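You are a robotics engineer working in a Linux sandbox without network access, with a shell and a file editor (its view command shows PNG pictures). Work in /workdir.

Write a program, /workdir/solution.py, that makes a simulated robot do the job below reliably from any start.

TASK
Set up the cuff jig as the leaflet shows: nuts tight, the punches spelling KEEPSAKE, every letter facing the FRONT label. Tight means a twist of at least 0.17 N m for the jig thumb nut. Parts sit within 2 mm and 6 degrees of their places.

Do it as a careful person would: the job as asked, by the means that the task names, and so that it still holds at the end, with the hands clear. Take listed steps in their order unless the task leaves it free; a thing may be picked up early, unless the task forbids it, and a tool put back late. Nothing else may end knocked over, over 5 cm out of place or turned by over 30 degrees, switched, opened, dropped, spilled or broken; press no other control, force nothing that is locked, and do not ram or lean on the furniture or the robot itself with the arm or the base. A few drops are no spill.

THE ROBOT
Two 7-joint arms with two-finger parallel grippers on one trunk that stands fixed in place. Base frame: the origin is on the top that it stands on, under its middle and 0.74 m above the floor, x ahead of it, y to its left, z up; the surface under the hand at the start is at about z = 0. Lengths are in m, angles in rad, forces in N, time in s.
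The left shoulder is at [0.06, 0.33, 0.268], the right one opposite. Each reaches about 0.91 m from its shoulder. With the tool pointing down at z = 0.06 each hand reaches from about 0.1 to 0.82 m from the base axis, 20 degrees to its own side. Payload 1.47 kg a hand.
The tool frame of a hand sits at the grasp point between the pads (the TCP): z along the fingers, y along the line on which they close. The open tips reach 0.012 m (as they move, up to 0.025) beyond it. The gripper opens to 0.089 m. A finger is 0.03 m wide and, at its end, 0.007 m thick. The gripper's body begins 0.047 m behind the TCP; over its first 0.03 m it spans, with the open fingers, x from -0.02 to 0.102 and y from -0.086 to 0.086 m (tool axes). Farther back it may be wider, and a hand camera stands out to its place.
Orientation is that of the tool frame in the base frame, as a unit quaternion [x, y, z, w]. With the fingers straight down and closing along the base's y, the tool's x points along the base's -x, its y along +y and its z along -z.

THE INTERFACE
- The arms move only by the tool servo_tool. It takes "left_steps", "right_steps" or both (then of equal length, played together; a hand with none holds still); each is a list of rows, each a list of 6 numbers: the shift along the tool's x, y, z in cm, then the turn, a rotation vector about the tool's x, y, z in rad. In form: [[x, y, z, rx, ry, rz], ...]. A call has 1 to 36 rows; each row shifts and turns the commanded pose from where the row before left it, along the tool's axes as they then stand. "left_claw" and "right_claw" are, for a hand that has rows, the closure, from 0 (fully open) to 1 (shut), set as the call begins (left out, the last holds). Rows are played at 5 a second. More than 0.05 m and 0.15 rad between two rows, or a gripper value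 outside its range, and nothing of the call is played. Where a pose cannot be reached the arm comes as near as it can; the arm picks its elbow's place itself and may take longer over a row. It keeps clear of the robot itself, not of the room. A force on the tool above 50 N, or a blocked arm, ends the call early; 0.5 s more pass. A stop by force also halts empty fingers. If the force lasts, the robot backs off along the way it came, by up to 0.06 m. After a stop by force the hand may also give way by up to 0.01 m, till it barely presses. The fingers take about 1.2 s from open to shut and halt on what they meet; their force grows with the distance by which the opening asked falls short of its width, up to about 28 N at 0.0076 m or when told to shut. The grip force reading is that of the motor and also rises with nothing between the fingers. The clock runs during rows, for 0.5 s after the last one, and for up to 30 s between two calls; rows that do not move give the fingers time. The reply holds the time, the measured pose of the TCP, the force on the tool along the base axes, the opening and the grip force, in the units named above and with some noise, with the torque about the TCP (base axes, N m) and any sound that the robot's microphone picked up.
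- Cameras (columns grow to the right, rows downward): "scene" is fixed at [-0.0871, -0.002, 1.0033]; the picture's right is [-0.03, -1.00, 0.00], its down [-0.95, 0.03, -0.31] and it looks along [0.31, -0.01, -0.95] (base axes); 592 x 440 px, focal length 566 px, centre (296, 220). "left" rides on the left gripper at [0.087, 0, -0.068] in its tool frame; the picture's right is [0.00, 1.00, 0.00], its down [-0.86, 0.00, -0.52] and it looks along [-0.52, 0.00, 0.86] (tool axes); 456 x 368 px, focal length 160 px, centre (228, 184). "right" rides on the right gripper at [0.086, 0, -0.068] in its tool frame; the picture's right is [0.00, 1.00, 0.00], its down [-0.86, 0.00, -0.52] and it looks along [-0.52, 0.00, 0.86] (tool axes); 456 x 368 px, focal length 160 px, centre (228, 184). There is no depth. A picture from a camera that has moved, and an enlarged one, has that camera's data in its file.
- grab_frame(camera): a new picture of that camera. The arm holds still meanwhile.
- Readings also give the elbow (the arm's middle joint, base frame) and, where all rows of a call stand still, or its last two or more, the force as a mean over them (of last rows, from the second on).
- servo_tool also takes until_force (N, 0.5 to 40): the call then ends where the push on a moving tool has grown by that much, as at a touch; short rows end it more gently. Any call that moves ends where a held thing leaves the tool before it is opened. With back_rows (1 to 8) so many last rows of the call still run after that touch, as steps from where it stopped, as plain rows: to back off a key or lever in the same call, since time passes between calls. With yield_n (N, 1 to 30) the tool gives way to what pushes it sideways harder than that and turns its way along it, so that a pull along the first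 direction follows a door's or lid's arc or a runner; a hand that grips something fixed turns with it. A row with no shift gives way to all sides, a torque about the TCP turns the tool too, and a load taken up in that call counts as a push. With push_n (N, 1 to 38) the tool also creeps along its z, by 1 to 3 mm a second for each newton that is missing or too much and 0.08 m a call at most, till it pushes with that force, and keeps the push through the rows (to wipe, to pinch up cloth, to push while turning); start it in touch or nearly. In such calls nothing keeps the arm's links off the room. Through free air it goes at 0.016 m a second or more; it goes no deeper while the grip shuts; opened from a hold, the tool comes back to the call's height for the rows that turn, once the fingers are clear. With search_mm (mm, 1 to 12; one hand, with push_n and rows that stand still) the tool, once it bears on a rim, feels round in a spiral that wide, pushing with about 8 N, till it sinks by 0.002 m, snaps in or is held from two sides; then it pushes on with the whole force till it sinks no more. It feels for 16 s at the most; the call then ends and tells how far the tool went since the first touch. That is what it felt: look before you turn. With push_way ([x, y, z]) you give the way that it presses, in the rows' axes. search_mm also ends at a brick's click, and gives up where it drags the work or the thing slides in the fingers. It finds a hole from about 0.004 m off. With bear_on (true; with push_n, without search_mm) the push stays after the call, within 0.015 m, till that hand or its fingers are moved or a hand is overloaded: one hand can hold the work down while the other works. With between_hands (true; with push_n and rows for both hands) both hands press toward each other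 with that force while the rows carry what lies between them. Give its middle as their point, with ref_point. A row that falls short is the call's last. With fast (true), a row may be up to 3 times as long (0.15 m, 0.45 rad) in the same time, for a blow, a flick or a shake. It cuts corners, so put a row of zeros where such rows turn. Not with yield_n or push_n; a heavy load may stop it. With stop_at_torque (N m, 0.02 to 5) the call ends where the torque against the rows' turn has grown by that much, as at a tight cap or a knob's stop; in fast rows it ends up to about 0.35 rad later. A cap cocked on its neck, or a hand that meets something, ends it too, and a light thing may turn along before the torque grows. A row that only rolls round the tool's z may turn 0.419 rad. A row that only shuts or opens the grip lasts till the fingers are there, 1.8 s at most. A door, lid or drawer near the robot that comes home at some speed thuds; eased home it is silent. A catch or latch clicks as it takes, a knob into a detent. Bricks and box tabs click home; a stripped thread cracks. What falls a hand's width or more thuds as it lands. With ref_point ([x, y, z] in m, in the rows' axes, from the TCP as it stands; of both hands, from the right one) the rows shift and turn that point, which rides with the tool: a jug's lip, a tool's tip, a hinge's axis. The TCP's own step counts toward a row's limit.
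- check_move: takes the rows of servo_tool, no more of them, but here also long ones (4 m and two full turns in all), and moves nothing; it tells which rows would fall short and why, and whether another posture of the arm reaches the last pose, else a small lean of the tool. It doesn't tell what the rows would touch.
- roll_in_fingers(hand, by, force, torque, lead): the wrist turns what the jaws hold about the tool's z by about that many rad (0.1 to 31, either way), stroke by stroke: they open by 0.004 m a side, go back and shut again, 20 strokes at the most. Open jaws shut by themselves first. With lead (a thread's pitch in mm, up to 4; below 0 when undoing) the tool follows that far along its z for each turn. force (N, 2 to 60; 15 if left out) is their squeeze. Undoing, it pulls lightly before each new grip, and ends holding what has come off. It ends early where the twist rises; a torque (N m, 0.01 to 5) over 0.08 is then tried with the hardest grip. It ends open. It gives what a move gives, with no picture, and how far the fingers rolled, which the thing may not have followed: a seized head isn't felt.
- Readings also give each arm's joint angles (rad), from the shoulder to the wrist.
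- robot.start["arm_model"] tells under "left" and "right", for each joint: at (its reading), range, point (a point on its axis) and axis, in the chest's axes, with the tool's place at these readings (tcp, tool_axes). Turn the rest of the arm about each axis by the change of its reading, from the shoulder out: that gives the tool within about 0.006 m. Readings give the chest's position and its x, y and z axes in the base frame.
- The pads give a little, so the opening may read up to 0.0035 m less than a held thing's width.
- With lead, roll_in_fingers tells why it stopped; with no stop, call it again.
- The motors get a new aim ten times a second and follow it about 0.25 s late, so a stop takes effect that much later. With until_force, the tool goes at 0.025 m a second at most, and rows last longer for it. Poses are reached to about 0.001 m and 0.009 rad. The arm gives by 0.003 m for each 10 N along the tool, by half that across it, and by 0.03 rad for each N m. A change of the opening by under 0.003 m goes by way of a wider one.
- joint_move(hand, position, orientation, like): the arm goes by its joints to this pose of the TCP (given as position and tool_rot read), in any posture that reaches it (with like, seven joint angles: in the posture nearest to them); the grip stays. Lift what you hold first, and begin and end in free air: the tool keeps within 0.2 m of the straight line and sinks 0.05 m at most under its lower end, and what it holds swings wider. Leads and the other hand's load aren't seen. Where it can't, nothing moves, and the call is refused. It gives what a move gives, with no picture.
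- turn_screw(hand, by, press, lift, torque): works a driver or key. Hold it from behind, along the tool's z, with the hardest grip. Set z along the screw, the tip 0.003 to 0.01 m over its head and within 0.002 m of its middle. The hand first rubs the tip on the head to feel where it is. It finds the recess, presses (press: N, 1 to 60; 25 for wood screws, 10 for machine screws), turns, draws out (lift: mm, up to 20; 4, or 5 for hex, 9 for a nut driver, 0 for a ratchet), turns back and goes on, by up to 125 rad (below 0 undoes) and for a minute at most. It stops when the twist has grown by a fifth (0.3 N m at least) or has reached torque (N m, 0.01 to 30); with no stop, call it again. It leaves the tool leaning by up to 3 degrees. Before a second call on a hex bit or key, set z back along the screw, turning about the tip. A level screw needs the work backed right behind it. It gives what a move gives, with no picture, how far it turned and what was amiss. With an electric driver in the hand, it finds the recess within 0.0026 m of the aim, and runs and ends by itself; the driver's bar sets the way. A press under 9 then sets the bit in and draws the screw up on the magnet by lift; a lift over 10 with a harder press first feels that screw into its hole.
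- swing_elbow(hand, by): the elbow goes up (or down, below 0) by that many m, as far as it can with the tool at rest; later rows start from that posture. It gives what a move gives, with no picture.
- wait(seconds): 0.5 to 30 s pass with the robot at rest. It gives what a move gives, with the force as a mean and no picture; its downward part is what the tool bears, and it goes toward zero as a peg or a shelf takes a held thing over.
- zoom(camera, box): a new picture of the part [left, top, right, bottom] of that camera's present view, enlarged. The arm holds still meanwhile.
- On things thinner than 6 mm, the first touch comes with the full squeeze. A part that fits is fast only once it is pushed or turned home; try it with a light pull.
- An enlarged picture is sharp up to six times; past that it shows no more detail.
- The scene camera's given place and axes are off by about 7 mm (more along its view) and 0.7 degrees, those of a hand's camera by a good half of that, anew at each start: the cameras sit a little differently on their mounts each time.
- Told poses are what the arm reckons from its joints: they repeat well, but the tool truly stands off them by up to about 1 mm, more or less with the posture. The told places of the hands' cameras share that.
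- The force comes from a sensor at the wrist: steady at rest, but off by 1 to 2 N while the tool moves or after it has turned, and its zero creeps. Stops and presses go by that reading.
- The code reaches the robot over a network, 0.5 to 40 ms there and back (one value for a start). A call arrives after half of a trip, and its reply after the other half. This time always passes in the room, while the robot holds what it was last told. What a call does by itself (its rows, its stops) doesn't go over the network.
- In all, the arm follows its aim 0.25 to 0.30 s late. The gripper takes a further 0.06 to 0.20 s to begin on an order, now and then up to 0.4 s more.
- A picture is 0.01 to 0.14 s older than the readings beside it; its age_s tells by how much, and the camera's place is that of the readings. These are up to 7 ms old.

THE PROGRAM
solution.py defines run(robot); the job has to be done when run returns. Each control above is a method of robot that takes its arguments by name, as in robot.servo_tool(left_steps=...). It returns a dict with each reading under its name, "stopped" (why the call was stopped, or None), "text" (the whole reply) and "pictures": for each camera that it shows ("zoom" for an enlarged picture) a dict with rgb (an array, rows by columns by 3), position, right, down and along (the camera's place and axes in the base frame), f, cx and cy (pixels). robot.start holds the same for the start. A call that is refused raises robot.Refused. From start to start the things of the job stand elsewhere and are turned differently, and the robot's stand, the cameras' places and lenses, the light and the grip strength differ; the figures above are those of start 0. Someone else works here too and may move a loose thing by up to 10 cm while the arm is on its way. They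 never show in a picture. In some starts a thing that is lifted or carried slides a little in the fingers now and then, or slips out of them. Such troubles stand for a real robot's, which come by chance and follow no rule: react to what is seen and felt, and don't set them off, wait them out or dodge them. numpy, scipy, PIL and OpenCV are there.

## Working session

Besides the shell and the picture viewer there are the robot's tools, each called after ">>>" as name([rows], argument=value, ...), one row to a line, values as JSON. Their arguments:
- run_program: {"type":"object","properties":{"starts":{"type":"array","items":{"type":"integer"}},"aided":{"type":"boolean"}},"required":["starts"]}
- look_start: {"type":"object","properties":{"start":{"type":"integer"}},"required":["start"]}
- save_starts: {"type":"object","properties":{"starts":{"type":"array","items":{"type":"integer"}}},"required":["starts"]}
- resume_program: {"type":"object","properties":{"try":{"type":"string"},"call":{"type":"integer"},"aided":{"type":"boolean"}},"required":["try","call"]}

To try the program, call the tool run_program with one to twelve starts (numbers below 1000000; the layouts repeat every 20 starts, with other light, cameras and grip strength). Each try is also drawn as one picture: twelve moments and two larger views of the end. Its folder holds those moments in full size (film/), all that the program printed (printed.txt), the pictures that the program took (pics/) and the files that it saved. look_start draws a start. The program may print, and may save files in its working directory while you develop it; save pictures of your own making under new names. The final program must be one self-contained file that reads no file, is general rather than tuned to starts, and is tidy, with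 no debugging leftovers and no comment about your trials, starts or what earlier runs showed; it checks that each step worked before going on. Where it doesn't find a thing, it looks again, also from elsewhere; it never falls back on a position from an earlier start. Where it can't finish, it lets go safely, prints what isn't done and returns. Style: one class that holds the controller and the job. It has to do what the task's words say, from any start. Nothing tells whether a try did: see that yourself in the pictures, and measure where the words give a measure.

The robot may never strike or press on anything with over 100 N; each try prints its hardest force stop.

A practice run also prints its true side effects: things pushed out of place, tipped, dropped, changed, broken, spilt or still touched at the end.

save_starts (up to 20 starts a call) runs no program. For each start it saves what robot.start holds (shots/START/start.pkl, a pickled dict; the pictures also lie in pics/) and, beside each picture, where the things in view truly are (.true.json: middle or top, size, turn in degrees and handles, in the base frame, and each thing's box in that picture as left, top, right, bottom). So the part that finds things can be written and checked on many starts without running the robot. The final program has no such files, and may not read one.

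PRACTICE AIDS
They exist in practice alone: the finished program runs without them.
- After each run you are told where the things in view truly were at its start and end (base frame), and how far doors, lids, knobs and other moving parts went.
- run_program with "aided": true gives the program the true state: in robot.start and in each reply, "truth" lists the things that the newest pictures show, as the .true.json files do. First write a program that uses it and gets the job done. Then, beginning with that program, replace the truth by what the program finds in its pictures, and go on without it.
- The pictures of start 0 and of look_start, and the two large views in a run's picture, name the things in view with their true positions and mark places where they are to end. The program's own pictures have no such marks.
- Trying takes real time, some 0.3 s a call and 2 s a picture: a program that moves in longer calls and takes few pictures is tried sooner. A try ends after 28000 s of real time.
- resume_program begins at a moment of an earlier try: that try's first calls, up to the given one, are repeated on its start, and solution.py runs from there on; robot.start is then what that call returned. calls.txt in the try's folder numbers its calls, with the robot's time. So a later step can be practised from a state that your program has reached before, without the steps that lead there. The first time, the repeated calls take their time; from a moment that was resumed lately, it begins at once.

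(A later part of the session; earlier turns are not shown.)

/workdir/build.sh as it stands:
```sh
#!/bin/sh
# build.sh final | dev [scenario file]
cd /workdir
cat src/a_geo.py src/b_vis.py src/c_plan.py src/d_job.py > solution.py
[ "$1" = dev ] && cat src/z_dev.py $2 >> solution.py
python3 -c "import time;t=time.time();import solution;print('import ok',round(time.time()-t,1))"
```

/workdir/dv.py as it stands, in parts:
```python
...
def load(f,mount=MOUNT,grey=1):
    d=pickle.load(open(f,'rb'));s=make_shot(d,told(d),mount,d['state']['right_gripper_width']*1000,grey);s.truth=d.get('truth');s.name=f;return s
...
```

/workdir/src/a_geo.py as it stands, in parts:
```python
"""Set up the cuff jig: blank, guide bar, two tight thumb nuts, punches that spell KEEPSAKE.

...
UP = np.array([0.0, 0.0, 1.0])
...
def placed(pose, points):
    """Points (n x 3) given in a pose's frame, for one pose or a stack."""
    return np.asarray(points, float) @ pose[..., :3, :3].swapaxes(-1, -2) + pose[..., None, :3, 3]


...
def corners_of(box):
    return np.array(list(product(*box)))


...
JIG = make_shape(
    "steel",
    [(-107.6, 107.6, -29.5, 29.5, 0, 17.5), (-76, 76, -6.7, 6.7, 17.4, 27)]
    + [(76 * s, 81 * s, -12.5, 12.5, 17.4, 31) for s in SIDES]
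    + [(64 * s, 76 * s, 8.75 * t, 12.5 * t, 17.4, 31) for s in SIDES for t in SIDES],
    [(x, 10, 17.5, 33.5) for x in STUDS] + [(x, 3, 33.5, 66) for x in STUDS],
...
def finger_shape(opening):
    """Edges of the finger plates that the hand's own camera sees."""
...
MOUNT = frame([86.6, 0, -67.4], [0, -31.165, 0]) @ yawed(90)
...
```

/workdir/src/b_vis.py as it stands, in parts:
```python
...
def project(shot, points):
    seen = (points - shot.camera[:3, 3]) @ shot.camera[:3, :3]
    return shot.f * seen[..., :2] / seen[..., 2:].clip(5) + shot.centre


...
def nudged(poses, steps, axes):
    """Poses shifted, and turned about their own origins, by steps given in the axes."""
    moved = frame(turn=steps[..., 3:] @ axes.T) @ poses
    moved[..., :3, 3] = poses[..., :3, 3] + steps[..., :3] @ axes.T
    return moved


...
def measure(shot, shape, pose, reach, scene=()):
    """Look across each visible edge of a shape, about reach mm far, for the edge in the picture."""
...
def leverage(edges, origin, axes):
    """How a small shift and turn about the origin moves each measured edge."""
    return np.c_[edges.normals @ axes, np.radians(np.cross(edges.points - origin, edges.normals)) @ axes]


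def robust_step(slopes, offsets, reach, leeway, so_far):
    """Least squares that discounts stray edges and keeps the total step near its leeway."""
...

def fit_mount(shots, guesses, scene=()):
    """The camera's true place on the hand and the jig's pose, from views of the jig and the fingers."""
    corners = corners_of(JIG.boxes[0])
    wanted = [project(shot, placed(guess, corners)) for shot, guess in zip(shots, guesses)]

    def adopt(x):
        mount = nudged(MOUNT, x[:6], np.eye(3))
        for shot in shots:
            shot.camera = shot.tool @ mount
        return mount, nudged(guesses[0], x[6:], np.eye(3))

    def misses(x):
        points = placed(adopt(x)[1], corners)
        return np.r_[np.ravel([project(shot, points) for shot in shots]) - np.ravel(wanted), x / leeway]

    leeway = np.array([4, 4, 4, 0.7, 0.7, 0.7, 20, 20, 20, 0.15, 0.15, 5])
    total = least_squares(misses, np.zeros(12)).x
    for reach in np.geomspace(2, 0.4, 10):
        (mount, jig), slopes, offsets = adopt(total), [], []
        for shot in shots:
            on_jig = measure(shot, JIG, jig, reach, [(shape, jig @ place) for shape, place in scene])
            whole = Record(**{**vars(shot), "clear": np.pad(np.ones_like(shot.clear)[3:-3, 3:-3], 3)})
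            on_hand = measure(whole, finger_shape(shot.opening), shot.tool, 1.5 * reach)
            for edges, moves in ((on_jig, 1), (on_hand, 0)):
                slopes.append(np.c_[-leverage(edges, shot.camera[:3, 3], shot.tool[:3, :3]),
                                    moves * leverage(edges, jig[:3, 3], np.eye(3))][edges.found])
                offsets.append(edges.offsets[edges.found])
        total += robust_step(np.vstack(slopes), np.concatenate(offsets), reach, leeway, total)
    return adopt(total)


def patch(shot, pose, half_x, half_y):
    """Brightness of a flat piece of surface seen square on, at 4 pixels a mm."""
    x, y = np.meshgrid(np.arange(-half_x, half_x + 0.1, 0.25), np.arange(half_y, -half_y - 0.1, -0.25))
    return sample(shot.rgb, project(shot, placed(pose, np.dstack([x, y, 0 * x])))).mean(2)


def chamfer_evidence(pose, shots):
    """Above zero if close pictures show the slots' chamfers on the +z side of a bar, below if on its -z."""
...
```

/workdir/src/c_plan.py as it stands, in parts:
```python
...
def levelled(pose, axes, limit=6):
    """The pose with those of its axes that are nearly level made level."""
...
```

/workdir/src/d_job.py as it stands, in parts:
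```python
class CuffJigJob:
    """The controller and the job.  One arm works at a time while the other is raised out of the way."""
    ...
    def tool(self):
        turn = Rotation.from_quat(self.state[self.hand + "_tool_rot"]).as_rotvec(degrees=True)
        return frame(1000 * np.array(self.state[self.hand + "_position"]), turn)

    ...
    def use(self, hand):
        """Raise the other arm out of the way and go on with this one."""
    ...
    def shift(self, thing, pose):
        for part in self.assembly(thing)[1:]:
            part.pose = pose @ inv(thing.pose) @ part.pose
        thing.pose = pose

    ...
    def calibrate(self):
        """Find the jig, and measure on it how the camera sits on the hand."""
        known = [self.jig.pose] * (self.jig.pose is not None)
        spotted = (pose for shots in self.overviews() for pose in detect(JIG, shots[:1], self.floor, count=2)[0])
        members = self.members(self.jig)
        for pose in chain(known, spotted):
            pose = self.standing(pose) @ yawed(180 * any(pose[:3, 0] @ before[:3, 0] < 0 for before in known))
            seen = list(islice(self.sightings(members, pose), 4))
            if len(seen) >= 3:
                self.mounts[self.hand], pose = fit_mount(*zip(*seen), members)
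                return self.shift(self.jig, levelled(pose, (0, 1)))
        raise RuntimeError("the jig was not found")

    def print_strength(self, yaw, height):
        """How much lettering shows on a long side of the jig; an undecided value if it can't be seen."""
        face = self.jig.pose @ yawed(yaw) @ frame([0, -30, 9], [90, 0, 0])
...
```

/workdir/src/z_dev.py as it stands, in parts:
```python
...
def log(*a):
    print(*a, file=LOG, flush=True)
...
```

```bash
cd /workdir && sed -n 140,236p src/a_geo.py | cut -c1-170; grep -h "calibrate ->" runs/0[23]*/log.txt runs/04*/log.txt | sed -E 's/.*\] (\[[^]]*\] ERR \[[^]]*\]).*/\1/; s/ +/ /g' | awk '{print}' | sed -E 's/.*ERR //' | tr '\n' ' '; cat off.py
```

```text
    points = np.vstack(points + [mark[:, :3] for mark in marks])
    return Record(colour=colour, boxes=boxes, rounds=rounds, edges=np.vstack(edges + list(marks)),
                  points=points, bounds=np.c_[points.min(0), points.max(0)])


# The jig's x runs along the word, its y away from the FRONT label, its z up from its foot.
STUDS = (-92, 92)
SLOTS = 14 * (np.arange(len(WORD)) - 3.5)
RACK_STANDS = frame(list(product((-51, -17, 17, 51), (-30, 30), [39])))
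JIG = make_shape(
    "steel",
    [(-107.6, 107.6, -29.5, 29.5, 0, 17.5), (-76, 76, -6.7, 6.7, 17.4, 27)]
    + [(76 * s, 81 * s, -12.5, 12.5, 17.4, 31) for s in SIDES]
    + [(64 * s, 76 * s, 8.75 * t, 12.5 * t, 17.4, 31) for s in SIDES for t in SIDES],
    [(x, 10, 17.5, 33.5) for x in STUDS] + [(x, 3, 33.5, 66) for x in STUDS],
    [circle(x, 2, 67) for x in STUDS])
RACK = make_shape("wood", [(-74.2, 74.2, -53.2, 53.2, 0, 22)])
BLANK = make_shape("copper", [(-75, 75, -8, 8, -1, 1)])
BLANK.edges = np.vstack([rounded(75, 8, 5, z) for z in SIDES])
BAR = make_shape(
    "blue", [(-106, 106, -13, 13, -10, 10)],
    marks=[circle(x, 3.7, 10 * s) for x in STUDS for s in SIDES]
    + [loop(square(x, 5.35, 5.35, 10 * s)) for x in SLOTS for s in SIDES])
CHAMFERS = make_shape("blue", marks=[loop(square(x, 6.6, 6.6, 10)) for x in SLOTS])
NUT = make_shape("brass", rounds=[(0, 11.75, -2, 7), (0, 7, -7, -2)],
                 marks=[circle(0, 3.25, 7 * s) for s in SIDES])
PUNCH = make_shape(
    "dark", [(-4.9, 4.9, -4.9, 4.9, -26.8, 35)], step=2.0,
    marks=[loop(square(0, 3.3, 3.3, -35))]
    + [line(a, b) for a, b in zip(square(0, 3.3, 3.3, -35), square(0, 4.9, 4.9, -26.8))])


def fingertip(opening):
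    """How far the finger tips reach beyond the TCP."""
    return np.sqrt(55 ** 2 - (opening / 2 - 8.935) ** 2) - 30.04


def hand_boxes(opening):
    """The hand in its tool frame: finger plates, their backs, links, body and, last, the camera."""
    half, tip = opening / 2, fingertip(opening)
    return as_boxes(
        [(-16, 16, s * half, s * (half + 7), tip - 60, tip) for s in SIDES]
        + [(-11, 11, s * half, s * (half + 14.5), tip - 60, tip - 7) for s in SIDES]
        + [(-16, 16, s * half, s * max(half + 42, 64), -60, tip - 45) for s in SIDES]
        + [(-22, 22, -72, 72, -76, -46), (-55, 42, -72, 72, -140, -76), (-48, 48, -48, 48, -260, -140),
           (30, 120, -25, 25, -160, -52)])


def finger_shape(opening):
    """Edges of the finger plates that the hand's own camera sees."""
    ends = [((15, 1.5, -1.6), (15, 7, -1.6), 0.7), ((15, 7.55, -2), (15, 7.7, -16), 1.5),
            ((-14, 0.35, -1), (14, 0.35, -1), 2), ((-14, 0, -1), (-14, -0.5, -30), 2)]
    corner = np.array([0, opening / 2, fingertip(opening)])
    edges = [line((corner + a) * [1, s, 1], (corner + b) * [1, s, 1], step) for a, b, step in ends for s in SIDES]
    return make_shape("dark", marks=edges)


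# The camera's nominal place in the tool frame; its axes are right, down and along the view.
MOUNT = frame([86.6, 0, -67.4], [0, -31.165, 0]) @ yawed(90)


def blocked(points, eye, boxes, rounds=(), slack=0.2):
    """Which points are hidden from the eye by the solids, each shrunk by the slack."""
    ray = eye - points
    ray = np.where(abs(ray) < 1e-9, 1e-9, ray)
    hidden = np.zeros(len(points), bool)
    for box in boxes:
        a, b = (box[:, 0] + slack - points) / ray, (box[:, 1] - slack - points) / ray
        hidden |= np.minimum(a, b).max(1).clip(0) < np.maximum(a, b).min(1).clip(max=1)
    for x, radius, low, high in rounds:
        offset, length = points[:, :2] - [x, 0], (ray[:, :2] ** 2).sum(1)
        middle = -(offset * ray[:, :2]).sum(1) / length
        spread = np.sqrt((middle ** 2 - ((offset ** 2).sum(1) - (radius - slack) ** 2) / length).clip(0))
        a, b = (low + slack - points[:, 2]) / ray[:, 2], (high - slack - points[:, 2]) / ray[:, 2]
        enter = np.maximum(middle - spread, np.minimum(a, b)).clip(0)
        hidden |= enter < np.minimum(middle + spread, np.maximum(a, b))
    return hidden


def screened(points, eye, scene):
    """Which points are hidden from the eye by any (shape, pose) of the scene."""
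    hidden = np.zeros(len(points), bool)
    for shape, pose in scene:
        local = placed(inv(pose), np.vstack([points, eye]))
        hidden |= blocked(local[:-1], local[-1], shape.boxes, shape.rounds)
    return hidden


def distance_to(boxes, points):
    """Distance of points (... x 3) from the nearest box; negative inside."""
    result = np.full(points.shape[:-1], np.inf)
    for box in boxes:
        beyond = abs(points - box.mean(1)) - np.ptp(box, axis=1) / 2
        result = np.minimum(result, beyond.max(-1))
    return result


[-0.3 -0.1 -0.4] [ 0. -0.2 -0.4] [-0.3 -0.2 -1.1] [-0.3 0.4 -0.9] [-0.1 -0.6 -1.1] [ 0.7 0.5 -1.1] [-0.1 0.2 -1.1] [ 0.7 0.8 -1.2] [-0.3 -0.3 -0.4] [-0.8 -1.3 0.2] [-0.2 0.5 -0.5] [ 0.3 0.2 -0.4] [-0.2 0. -1.1] [-0.4 -0.3 -0.6] [-0.2 0.9 -0.6] [ 0.3 0.6 -0.6] [ 0.4 -0.1 -0.6] [ 0.7 -0.7 -0.2] [0.5 0.5 0.1] [-0.1 0.4 -0.3] [-0. -0.2 -0.2] [-0.2 -0. -1. ] [-0.8 0.2 -0.5] [0.4 0.5 0.1] [-0.3 -0.1 -0.1] [ 0.2 -0.1 -0.9] [ 0.8 0.3 -0.3] [-0.4 1. -0.1] [ 0.6 -0.5 0.1] [-0.3 0.7 0.5] [ 0.6 0.2 -0.3] [-0.9 -0.7 -0.6] [-1. -0.6 -0.2] [ 0.2 -0.1 -0.4] [-0.1 -0.4 0.7] [ 0.2 -0.5 -0.9] [ 0.1 0.2 -1.3] [ 0.1 -0. -0.6] [-0.1 -0.1 0.1] [ 0.3 0.8 -0.5] [ 0.6 -0.2 -0.3] [ 0.2 -0.3 -0.8] [-0.3 0.5 -0.9] [-0.5 -0.5 -0.3] [ 0.6 -0.7 0. ] [ 0.4 -1.1 -1.3] [-0.1 -0. -0.4] [-0.1 0.8 -0.1] [-0.5 0.5 -0.5] [ 0.1 0.4 -0.6] [-0.6 0.4 -0.5] [-0.3 -0.1 -0.4] [ 0.7 0. -0.6] [ 0.7 -1. -0.5] [-0.5 -1.3 -1.2] [ 3.3 0.1 -0.4] [-0.2 -0.4 -0.7] [ 0.1 0. -0.4] [-0.2 0. -1.1] [-0.4 -0.5 -0.8] [-0. -0.1 -0.7] [-0.1 -0. -0.6] [ 0.8 0. -0.3] [-0. 0.2 -0.8] [ 0.2 -0.7 -0.4] [ 0.3 -0. -0.5] [ 0.2 -0.1 -0.7] [ 0.7 -0.1 -0. ] [ 0.3 -0.6 0. ] [0.2 0.7 0. ] [-0.2 1.2 -1.5] [ 0.1 -0.6 -0.9] [-0.5 -0.7 -0.3] [-0.3 0.1 -0.7] [ 0.3 0.1 -0.7] [ 0.2 -0.1 -0.2] [ 0. 0.2 -0.4] [-0. 0.1 -0.4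] [ 0.6 -0.3 -1.1] [ 0.6 0.8 -0.9] [-0.2 0.3 -0.2] [ 0. 0.3 -0.2] [ 0.3 -0.5 -1.2] [ 0. 0.6 -0.2] [ 0.4 0.1 -0.6] [-0.3 -0.3 -0.2] [ 0.1 -0.5 -0.4] [-0.2 -0.2 -0.1] [ 0. -0.4 -0.7] [-0.2 -0.6 -0.3] [0.5 0.1 0. ] [-0.1 -0.6 0.1] [-0.2 -0.4 -0.5] [-0.5 -0.2 -0.5] [0.3 0.1 9.8] import pickle,glob,time,sys,os,zlib,re
exec(''.join(open('/workdir/src/'+f).read() for f in ('a_geo.py','b_vis.py','c_plan.py','d_job.py')))
exec(''.join(open('/workdir/dv.py').readlines()[2:]))
from rp import recs
_z=open('/workdir/src/z_dev.py').read()
exec(_z[_z.index('def snapshot'):_z.index('for _n in')])
OLD=int(os.environ.get('OLD',0))
def behind(p): return frame(1000*np.array(p['position']),Rotation.from_matrix(np.c_[p['right'],p['down'],p['along']]).as_rotvec(degrees=True))@inv(MOUNT)
class Run:
        s.path=path; s.R=recs(path); s.job=CuffJigJob(Record(start=s.R[0][2]))
        s.snaps=sorted(int(re.findall(r'snap_(\d+)',f)[0]) for f in glob.glob(path+'/snap_*.pkl'))
        if s.snaps: s.at(s.snaps[-1])
    def at(s,n):
        k=max([m for m in s.snaps if m<=n] or s.snaps[:1]); restore(s.job,pickle.load(open(f'{s.path}/snap_{k}.pkl','rb')))
        s.job.state=s.state(n); return s.job
    def state(s,n):
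        while s.R[n][0]=='zoom' or isinstance(s.R[n][2],str): n-=1
        return s.R[n][2]
    def shot(s,n):
        name,kw,out=s.R[n]; j=s.job; h=kw['camera']; p=out['pictures']['zoom']
        T=behind(p); T[:3,3]=1000*np.array(s.state(n)[h+'_position']) if not OLD else T[:3,3]+1000*np.array(s.R[0][2][h+'_position'])-behind(s.R[0][2]['pictures'][h])[:3,3]; t=make_shot(p,T,j.mounts[h],1000*s.state(n)[h+'_gripper_width'],j.grey); t.truth=out.get('truth'); t.n=n; return t
    def shots(s,a,b): return [s.shot(n) for n in range(a,b+1) if s.R[n][0]=='zoom']
def P(*v): return frame(v[:3],v[3:])
```

```bash
cd /workdir && cat rp.py | cut -c1-200; cat dv.py | cut -c1-200 | head -40; ls runs/*/rec.pkl | wc -l; grep -l "ERR \[ 3.3  0.1 -0.4" runs/*/log.txt; nproc; df -h /workdir | tail -1
```

```text
import pickle, numpy as np, cv2
def recs(path):
    f=open(path+'/rec.pkl','rb'); out=[('start',{},pickle.load(f))]
    while True:
        try: out.append(pickle.load(f))
        except EOFError: return out
def sheet(R, ns, out, cols=3, scale=1.0):
    ims=[]
    for n in ns:
        if R[n][0]!='zoom': continue
        im=np.ascontiguousarray(R[n][2]['pictures']['zoom']['rgb'][...,::-1]).copy()
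        im=cv2.resize(im,(int(640*scale),int(516*scale)),interpolation=cv2.INTER_AREA)
        cv2.putText(im,str(n),(5,20),0,0.7,(0,0,255),2); ims.append(im)
    while len(ims)%cols: ims.append(0*ims[0])
    cv2.imwrite(out,np.vstack([np.hstack(ims[i:i+cols]) for i in range(0,len(ims),cols)]))
if __name__=='__main__':
    import sys
    R=recs(sys.argv[1]); ns=[]
    for a in sys.argv[4:]:
        ns+=list(range(int(a.split('-')[0]),int(a.split('-')[-1])+1))
    sheet(R,ns,'v/s.png',int(sys.argv[2]),float(sys.argv[3]))
import pickle,glob,time,sys,os
exec(open('/workdir/src/a_geo.py').read()+open('/workdir/src/b_vis.py').read())
np.set_printoptions(precision=2,suppress=True,linewidth=170)
def told(d):
    T=np.eye(4);T[:3,:3]=Rotation.from_matrix(np.c_[d['right'],d['down'],d['along']]).as_matrix();T[:3,3]=np.array(d['position'])*1000
    return T@inv(MOUNT)
def load(f,mount=MOUNT,grey=1):
    d=pickle.load(open(f,'rb'));s=make_shot(d,told(d),mount,d['state']['right_gripper_width']*1000,grey);s.truth=d.get('truth');s.name=f;return s
def six(T): return np.r_[T[:3,3],turn_of(T)]
def draw(shot,items,scene=(),whole=False,dots=True):
    im=np.uint8(shot.rgb.clip(0,255)).copy()
    if whole: shot=Record(**{**vars(shot),'clear':np.pad(np.ones_like(shot.clear)[3:-3,3:-3],3)})
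    for sh,T in items:
        e=measure(shot,sh,T,.4,[*items,*scene])
        for u,o,f in zip(project(shot,e.points),e.offsets,e.found): cv2.circle(im,(int(u[0]*16),int(u[1]*16)),10,((0,255,0) if abs(o)<.3 else (255,255,0)) if f and abs(o)<.5 else (255,0,0),-1,cv2.LINE
    return im
def sheet(out,ims,cols=4):
    ims=[np.uint8(np.dstack([i]*3)*255) if i.ndim==2 else i for i in ims]
    while len(ims)%cols:ims.append(ims[0]*0)
    cv2.imwrite(out,np.vstack([np.hstack(ims[i:i+cols]) for i in range(0,len(ims),cols)])[...,::-1])
109
runs/028_start81/log.txt
2
/dev/vda        252G   16G   67G  19% /
```

```bash
cd /workdir && cat > t30.py <<'E'
exec(open('off.py').read())
class Done(Exception): pass
class Fake:
    class Refused(Exception): pass
    def __init__(s,path):
        s.f=open(path+'/rec.pkl','rb'); s.start=pickle.load(s.f); s.truth=None
    def __getattr__(s,name):
        def call(**kw):
            n,k,out=pickle.load(s.f)
            assert n==name,(n,name)
            if isinstance(out,str): raise s.Refused(out)
            if name=='zoom': s.truth=out.get('truth') or s.truth
            return out
        return call
got=None
def fit_mount(shots,guesses,scene=()):
    global got; got=(shots,guesses); raise Done
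os.makedirs('/tmp/cal',exist_ok=True)
paths=sorted(glob.glob('runs/0[234]*/rec.pkl'))[int(sys.argv[1])::2]
for p in paths:
    path=os.path.dirname(p); name=os.path.basename(path)
    if 'calibrate' not in ''.join(open(path+'/log.txt').readlines()[:60]): continue
    r=Fake(path); job=CuffJigJob(r)
    try: job.use('right')
    except Done:
        t=[t for t in r.truth or [] if t['name']=='cuff jig']
        if not t: print(name,'no truth'); continue
        for s in got[0]: s.maps={}; s.log=None; s.rgb=np.float16(s.rgb)
        pickle.dump((got,np.array(t[0]['centre'])*1000-UP*33.5),open(f'/tmp/cal/{name}.pkl','wb'))
    except Exception as e: print(name,'skip',repr(e)[:60])
E
(timeout 570 python3 t30.py 0 > /tmp/a0.txt 2>&1 &  timeout 570 python3 t30.py 1 > /tmp/a1.txt 2>&1; wait); cat /tmp/a0.txt /tmp/a1.txt | head -30; ls /tmp/cal | wc -l; grep -n "calibrate" runs/028_start81/log.txt | cut -c1-200
```

```text
54
15:   calibrate -> None [0.19, 0.33, 0.16, 0.17, 0.16, 0.2, 0.19, 0.63, 0.27, 0.4, 0.2, 0.13, 0.16, 0.21] [-2.1 -3.1 -3.6] ERR [ 3.3  0.1 -0.4] tilt 0/0.0 cpu 3.9
```

```bash
cd /workdir && ls /tmp/cal | sed 's/_start/:/; s/.pkl//' | tr '\n' ' '; sed -i "s#^    if 'calibrate' not in#    if os.path.exists(f'/tmp/cal/{name}.pkl'): continue\n    if 'calibrate' not in#" t30.py; time (timeout 500 python3 t30.py 0 > /tmp/a0.txt 2>&1 &  timeout 500 python3 t30.py 1 > /tmp/a1.txt 2>&1; wait); cat /tmp/a0.txt /tmp/a1.txt | head -30; ls /tmp/cal | wc -l
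```

```text
022:23 022:40 022:41 022:43 022:44 022:46 022:47 022:49 022:50 022:52 023:46 023:47 023:52 023:53 023:54 023:55 023:56 023:57 023:58 023:59 026:60 026:61 026:62 026:63 026:64 026:65 026:68 026:69 026:70 026:71 028:81 029:83 030:23 030:43 030:63 030:83 031:23 031:47 031:81 033:102 033:103 039:110 039:111 039:112 039:113 039:114 039:115 039:116 039:117 039:118 039:119 039:122 039:123 043:146 54
real	0m1.628s
user	0m2.187s
sys	0m0.310s
```

```bash
cd /workdir && cat > t31.py <<'E'
exec(open('off.py').read())
def fm(shots, guesses, scene=()):
    corners = corners_of(JIG.boxes[0])
    wanted = [project(shot, placed(guess, corners)) for shot, guess in zip(shots, guesses)]
    def adopt(x):
        mount = nudged(MOUNT, x[:6], np.eye(3))
        for shot in shots:
            shot.camera = shot.tool @ mount
        return mount, nudged(guesses[0], x[6:], np.eye(3))
    def misses(x):
        points = placed(adopt(x)[1], corners)
        return np.r_[np.ravel([project(shot, points) for shot in shots]) - np.ravel(wanted), x / leeway]
    def refined(total):
        for reach in np.geomspace(2, 0.4, 10):
            (mount, jig), slopes, offsets, met = adopt(total), [], [], []
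            for shot in shots:
                on_jig = measure(shot, JIG, jig, reach, [(shape, jig @ place) for shape, place in scene])
                whole = Record(**{**vars(shot), "clear": np.pad(np.ones_like(shot.clear)[3:-3, 3:-3], 3)})
                on_hand = measure(whole, finger_shape(shot.opening), shot.tool, 1.5 * reach)
                met.append(np.sum(on_hand.found & (abs(on_hand.offsets) < 0.5))/len(finger_shape(shot.opening).edges))
                for edges, moves in ((on_jig, 1), (on_hand, 0)):
                    slopes.append(np.c_[-leverage(edges, shot.camera[:3, 3], shot.tool[:3, :3]),
                                        moves * leverage(edges, jig[:3, 3], np.eye(3))][edges.found])
                    offsets.append(edges.offsets[edges.found])
            total = total + robust_step(np.vstack(slopes), np.concatenate(offsets), reach, leeway, total)
        return total, np.mean(met)
    leeway = np.array([4, 4, 4, 0.7, 0.7, 0.7, 20, 20, 20, 0.15, 0.15, 5])
    rough = least_squares(misses, np.zeros(12)).x
    d=np.eye(12)[2]-np.eye(12)[8]
    return [(adopt(t),q) for t,q in (refined(rough+dz*d) for dz in range(-16,17,4))]
for f in sorted(glob.glob('/tmp/cal/*.pkl'))[int(sys.argv[1])::2]:
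    (shots,guesses),tr=pickle.load(open(f,'rb'))
    for s in shots: s.rgb=np.float32(s.rgb)
    t=time.time(); out=fm(shots,guesses,[(JIG,np.eye(4))]); (m,j),q=max(out,key=second)
    print(f[9:-4].replace('_start',':'),'mount',np.round(m[:3,3]-MOUNT[:3,3]),'err',np.round(j[:3,3]-tr,1),' '.join('%.0f/%d'%(j[2,3]-tr[2],100*q) for (m,j),q in out))
E
(python3 t31.py 0 > /tmp/a0.txt 2>&1 &  python3 t31.py 1 > /tmp/a1.txt 2>&1; wait); cat /tmp/a0.txt /tmp/a1.txt | sed -E 's/ +/ /g; s/-0\//0\//g'
```

```text
022:23 mount [ 2. -2. 1.] err [ 0. 0. -0.1] 0/96 0/96 0/96 0/96 0/96 0/96 0/96 0/96 0/96
022:41 mount [-3. -4. 4.] err [-0.1 -0.3 -0.9] 19/15 19/15 -1/95 -1/95 -1/95 -1/95 -1/95 -1/95 -1/95
022:44 mount [-3. 2. 4.] err [-0.2 -0.3 -0.3] 16/17 16/17 0/98 0/98 0/98 0/98 0/98 0/98 0/98
022:47 mount [-6. 3. 0.] err [ 0. 0.2 -0.8] -1/99 -1/99 -1/99 -1/99 -1/99 -1/99 -1/99 -1/99 -1/99
022:50 mount [-1. 3. 3.] err [ 0.3 0.1 -0.4] 0/96 0/96 0/96 0/96 0/96 0/96 0/96 0/96 0/96
023:46 mount [-1. 1. 1.] err [ 0.1 0.4 -0.6] -1/99 -1/99 -1/99 -1/99 -1/99 -1/99 -1/99 -1/99 -1/99
023:52 mount [ 2. 1. -1.] err [0.4 0.4 0. ] 0/99 0/99 0/99 0/99 0/99 0/99 0/99 0/99 0/99
023:54 mount [3. 2. 0.] err [ 0.1 -0.3 -0.8] -1/97 -1/97 -1/97 -1/97 -1/97 -1/97 -1/97 -1/97 -1/97
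023:56 mount [-2. 1. -1.] err [-0.1 0.7 0.1] 0/100 0/100 0/100 0/100 0/100 0/100 0/100 0/100 0/100
023:58 mount [ 1. 3. -0.] err [-0.3 0.1 -0.2] 0/100 0/100 0/100 0/100 0/100 0/100 0/100 0/100 0/100
026:60 mount [-2. 0. 5.] err [-0.2 0. -0.7] 10/29 10/29 -1/97 -1/97 -1/97 -1/97 -1/97 -1/97 -1/97
026:62 mount [-2. -0. -4.] err [ 0. -0.1 -0.7] -1/99 -1/99 -1/99 -1/99 -1/99 -1/99 -1/99 -1/99 -1/99
026:64 mount [-3. -1. 0.] err [ 0.2 -1. -1.3] -1/98 -1/98 -1/98 -1/98 -1/98 -1/98 -1/98 -1/98 -1/98
026:68 mount [ 2. 2. -8.] err [ 0.3 0. -0.4] 0/99 0/99 0/99 0/99 0/99 0/99 0/99 0/99 0/99
026:70 mount [-1. 1. -6.] err [ 0.3 0.1 -0.7] -1/99 -1/99 -1/99 -1/99 -1/99 -1/99 -1/99 -1/99 -1/99
028:81 mount [-3. -3. -5.] err [ 0.4 0. -0.3] 0/99 0/99 0/99 0/99 0/99 0/99 0/99 0/99 0/99
030:23 mount [ 2. -2. 1.] err [ 0.1 0. -0.4] 0/97 0/97 0/97 0/97 0/97 0/97 0/97 0/97 0/97
030:63 mount [-1. 0. -5.] err [-0.4 -0.5 -0.8] -1/98 -1/98 -1/98 -1/98 -1/98 -1/98 -1/98 -1/98 -1/98
031:23 mount [ 2. -2. 1.] err [-0.1 -0. -0.6] -1/97 -1/97 -1/97 -1/97 -1/97 -1/97 -1/97 -1/97 -1/97
031:81 mount [-3. -3. -5.] err [ 0.3 -0. -0.5] -1/99 -1/99 -1/99 -1/99 -1/99 -1/99 -1/99 -1/99 -1/99
033:103 mount [0. 0. 1.] err [0.2 0.7 0. ] 9/31 0/98 0/98 0/98 0/98 0/98 0/98 0/98 0/98
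039:111 mount [-2. 1. -5.] err [-0.3 0.1 -0.7] -1/99 -1/99 -1/99 -1/99 -1/99 -1/99 -1/99 -1/99 -1/99
039:113 mount [ 3. -1. -0.] err [ 0.2 -0.1 -0.2] 16/16 0/99 0/99 0/99 0/99 0/99 0/99 0/99 0/99
039:115 mount [ 5. -3. -8.] err [ 0.6 -0.3 -1.1] -1/98 -1/98 -1/98 -1/98 -1/98 -1/98 -1/98 -1/98 -1/98
039:117 mount [-5. -2. 0.] err [ 0.3 -0.5 -1.2] -1/100 -1/100 -1/100 -1/100 -1/100 -1/100 -1/100 -1/100 -1/100
039:119 mount [ 5. -3. -3.] err [ 0.1 -0.5 -0.4] 0/99 0/99 0/99 0/99 0/99 0/99 0/99 0/99 0/99
039:123 mount [ 2. 1. -2.] err [0.5 0.1 0. ] 0/100 0/100 0/100 0/100 0/100 0/100 0/100 0/100 0/100
022:40 mount [ 6. 2. -4.] err [-0.4 -0.1 -0.8] -1/100 -1/100 -1/100 -1/100 -1/100 -1/100 -1/100 -1/100 -1/100
022:43 mount [ 2. -3. -2.] err [-0.2 0.1 -1.1] -1/99 -1/99 -1/99 -1/99 -1/99 -1/99 -1/99 -1/99 -1/99
022:46 mount [-1. 1. 1.] err [ 0. 0.5 -0.5] 0/99 0/99 0/99 0/99 0/99 0/99 0/99 0/99 0/99
022:49 mount [ 2. 2. -1.] err [-0.2 1.1 -0.2] 0/99 0/99 0/99 0/99 0/99 0/99 0/99 0/99 0/99
022:52 mount [ 2. 1. -2.] err [0.4 0.4 0.1] 0/100 0/100 0/100 0/100 0/100 0/100 0/100 0/100 0/100
023:47 mount [-6. 3. 0.] err [ 0. 0.1 -0.7] -1/100 -1/100 -1/100 -1/100 -1/100 -1/100 -1/100 -1/100 -1/100
023:53 mount [-1. 1. -3.] err [-0.5 -0.2 -0.6] -1/99 -1/99 -1/99 -1/99 -1/99 -1/99 -1/99 -1/99 -1/99
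023:55 mount [ 1. 1. -4.] err [-0.3 0.7 -0.3] 0/99 0/99 0/99 0/99 0/99 0/99 0/99 0/99 0/99
023:57 mount [-1. 1. 3.] err [-0.8 -0.3 -1. ] -1/98 -1/98 -1/98 -1/98 -1/98 -1/98 -1/98 -1/98 -1/98
023:59 mount [-3. -1. 2.] err [ 0.1 -0.5 -0.8] -1/98 -1/98 -1/98 -1/98 -1/98 -1/98 -1/98 -1/98 -1/98
026:61 mount [ 2. -5. -10.] err [-0.1 0.5 -0.3] 0/100 0/100 0/100 0/100 0/100 0/100 0/100 0/100 -10/52
026:63 mount [-1. 1. -5.] err [-0.6 -0.6 -0.6] -1/98 -1/98 -1/98 -1/98 -1/98 -1/98 -1/98 -1/98 -1/98
026:65 mount [-5. -2. 5.] err [ 0.1 0.9 -0. ] 15/22 15/23 15/23 0/98 0/98 0/98 0/98 0/98 0/98
026:69 mount [ 4. 0. -9.] err [-0.7 0.4 -0.6] -1/99 -1/99 -1/99 -1/99 -1/99 -1/99 -1/99 -1/99 -1/99
026:71 mount [-2. -2. -6.] err [-0.1 -0.6 -1. ] -1/99 -1/99 -1/99 -1/99 -1/99 -1/99 -1/99 -1/99 -1/99
029:83 mount [-3. 2. 6.] err [-0.2 -0.4 -0.7] 6/36 6/36 -1/97 -1/97 -1/97 -1/97 -1/97 -1/97 -1/97
030:43 mount [ 2. -3. -2.] err [-0.2 0. -1.1] -1/99 -1/99 -1/99 -1/99 -1/99 -1/99 -1/99 -1/99 -1/99
030:83 mount [-3. 2. 6.] err [-0. -0.1 -0.7] 7/36 -1/97 -1/97 -1/97 -1/97 -1/97 -1/97 -1/97 -1/97
031:47 mount [-6. 3. -0.] err [-0. 0.2 -0.8] -1/100 -1/100 -1/100 -1/100 -1/100 -1/100 -1/100 -1/100 -1/100
033:102 mount [-0. 1. 1.] err [ 0.7 -0.1 -0. ] 0/98 0/98 0/98 0/98 0/98 0/98 0/98 0/98 0/98
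039:110 mount [ 6. 3. -5.] err [ 0.1 -0.6 -0.9] -1/99 -1/99 -1/99 -1/99 -1/99 -1/99 -1/99 -1/99 -1/99
039:112 mount [ 4. 1. -3.] err [ 0.3 0.1 -0.7] -1/100 -1/100 -1/100 -1/100 -1/100 -1/100 -1/100 -1/100 -1/100
039:114 mount [-6. 3. 3.] err [ 0. 0.2 -0.4] 0/98 0/98 0/98 0/98 0/98 0/98 0/98 0/98 0/98
039:116 mount [-5. -2. 1.] err [-0.2 0.3 -0.2] 0/99 0/99 0/99 0/99 0/99 0/99 0/99 0/99 0/99
039:118 mount [-1. 0. 1.] err [ 0.4 0.1 -0.6] -1/99 -1/99 -1/99 -1/99 -1/99 -1/99 -1/99 -1/99 -1/99
039:122 mount [-2. -3. -0.] err [ 0. -0.4 -0.7] -1/99 -1/99 -1/99 -1/99 -1/99 -1/99 -1/99 -1/99 -1/99
043:146 mount [-5. -5. 10.] err [0.3 0.1 0.1] 23/13 23/13 15/20 13/25 10/32 0/90 0/90 0/90 0/90
```

```bash
cd /workdir && cat > /tmp/e11.py <<'E'
import re
p='src/b_vis.py'; s=open(p).read()
a=s.index('def fit_mount'); b=s.index('def patch(')
s=s[:a]+'''def fit_mount(shots, guesses, scene=()):
    """The camera's true place on the hand, the jig's pose, and the share of the fingers' edges that these meet."""
    corners, fingers = corners_of(JIG.boxes[0]), [finger_shape(shot.opening) for shot in shots]
    wanted = [project(shot, placed(guess, corners)) for shot, guess in zip(shots, guesses)]
    leeway = np.array([4, 4, 4, 0.7, 0.7, 0.7, 20, 20, 20, 0.15, 0.15, 5])

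    def adopt(x):
        mount = nudged(MOUNT, x[:6], np.eye(3))
        for shot in shots:
            shot.camera = shot.tool @ mount
        return mount, nudged(guesses[0], x[6:], np.eye(3))

    def misses(x):
        points = placed(adopt(x)[1], corners)
        return np.r_[np.ravel([project(shot, points) for shot in shots]) - np.ravel(wanted), x / leeway]

    def refined(x):
        for reach in np.geomspace(2, 0.4, 10):
            jig, slopes, offsets, met = adopt(x)[1], [], [], []
            for shot, shape in zip(shots, fingers):
                on_jig = measure(shot, JIG, jig, reach, [(other, jig @ place) for other, place in scene])
                whole = Record(**{**vars(shot), "clear": np.pad(np.ones_like(shot.clear)[3:-3, 3:-3], 3)})
                on_hand = measure(whole, shape, shot.tool, 1.5 * reach)
                met.append(np.sum(on_hand.found & (abs(on_hand.offsets) < 0.5)) / len(shape.edges))
                for edges, moves in ((on_jig, 1), (on_hand, 0)):
                    slopes.append(np.c_[-leverage(edges, shot.camera[:3, 3], shot.tool[:3, :3]),
                                        moves * leverage(edges, jig[:3, 3], np.eye(3))][edges.found])
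                    offsets.append(edges.offsets[edges.found])
            x = x + robust_step(np.vstack(slopes), np.concatenate(offsets), reach, leeway, x)
        return x, np.mean(met)

    # The jig looks the same if it and the camera sink together; only the fingers tell how far.
    rough, sink = least_squares(misses, np.zeros(12)).x, np.eye(12)[2] - np.eye(12)[8]
    best, share = max((refined(rough + depth * sink) for depth in range(-16, 17, 8)), key=second)
    return *adopt(best), share


'''+s[b:]
open(p,'w').write(s)
p='src/d_job.py'; s=open(p).read()
old='''            if len(seen) >= 3:
                self.mounts[self.hand], pose = fit_mount(*zip(*seen), members)
                return self.shift(self.jig, levelled(pose, (0, 1)))
        raise RuntimeError("the jig was not found")
'''
new='''            if len(seen) >= 3:
                mount, pose, share = fit_mount(*zip(*seen), members)
                if share > 0.6:
                    self.mounts[self.hand] = mount
                    return self.shift(self.jig, levelled(pose, (0, 1)))
        raise RuntimeError("the jig was not found, or the camera could not be measured on it")
'''
assert old in s
open(p,'w').write(s.replace(old,new))
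E
python3 /tmp/e11.py && cat > t32.py <<'E'
exec(open('off.py').read())
E=[]
for f in sorted(glob.glob('/tmp/cal/*.pkl')):
    (shots,guesses),tr=pickle.load(open(f,'rb'))
    for s in shots: s.rgb=np.float32(s.rgb)
    t=time.time(); m,j,q=fit_mount(shots,guesses,[(JIG,np.eye(4))]); E.append([*(j[:3,3]-tr),q,time.time()-t])
E=np.array(E); print(E.min(0),E.max(0),E.mean(0),E[-1])
E
python3 t32.py; ./build.sh dev
```

```text
[-0.84 -1.04 -1.28  0.91  1.35] [0.73 1.13 0.1  1.   2.31] [ 0.02  0.02 -0.53  0.99  1.68] [0.31 0.14 0.05 0.91 2.31]
import ok 0.9
```

```bash
cd /workdir && ./build.sh final && cp solution.py sol_044.py && mkdir -p src_v9 && cp src/*.py src_v9/ && awk 'length>120' solution.py | wc -l
```

```text
import ok 1.4
0
```

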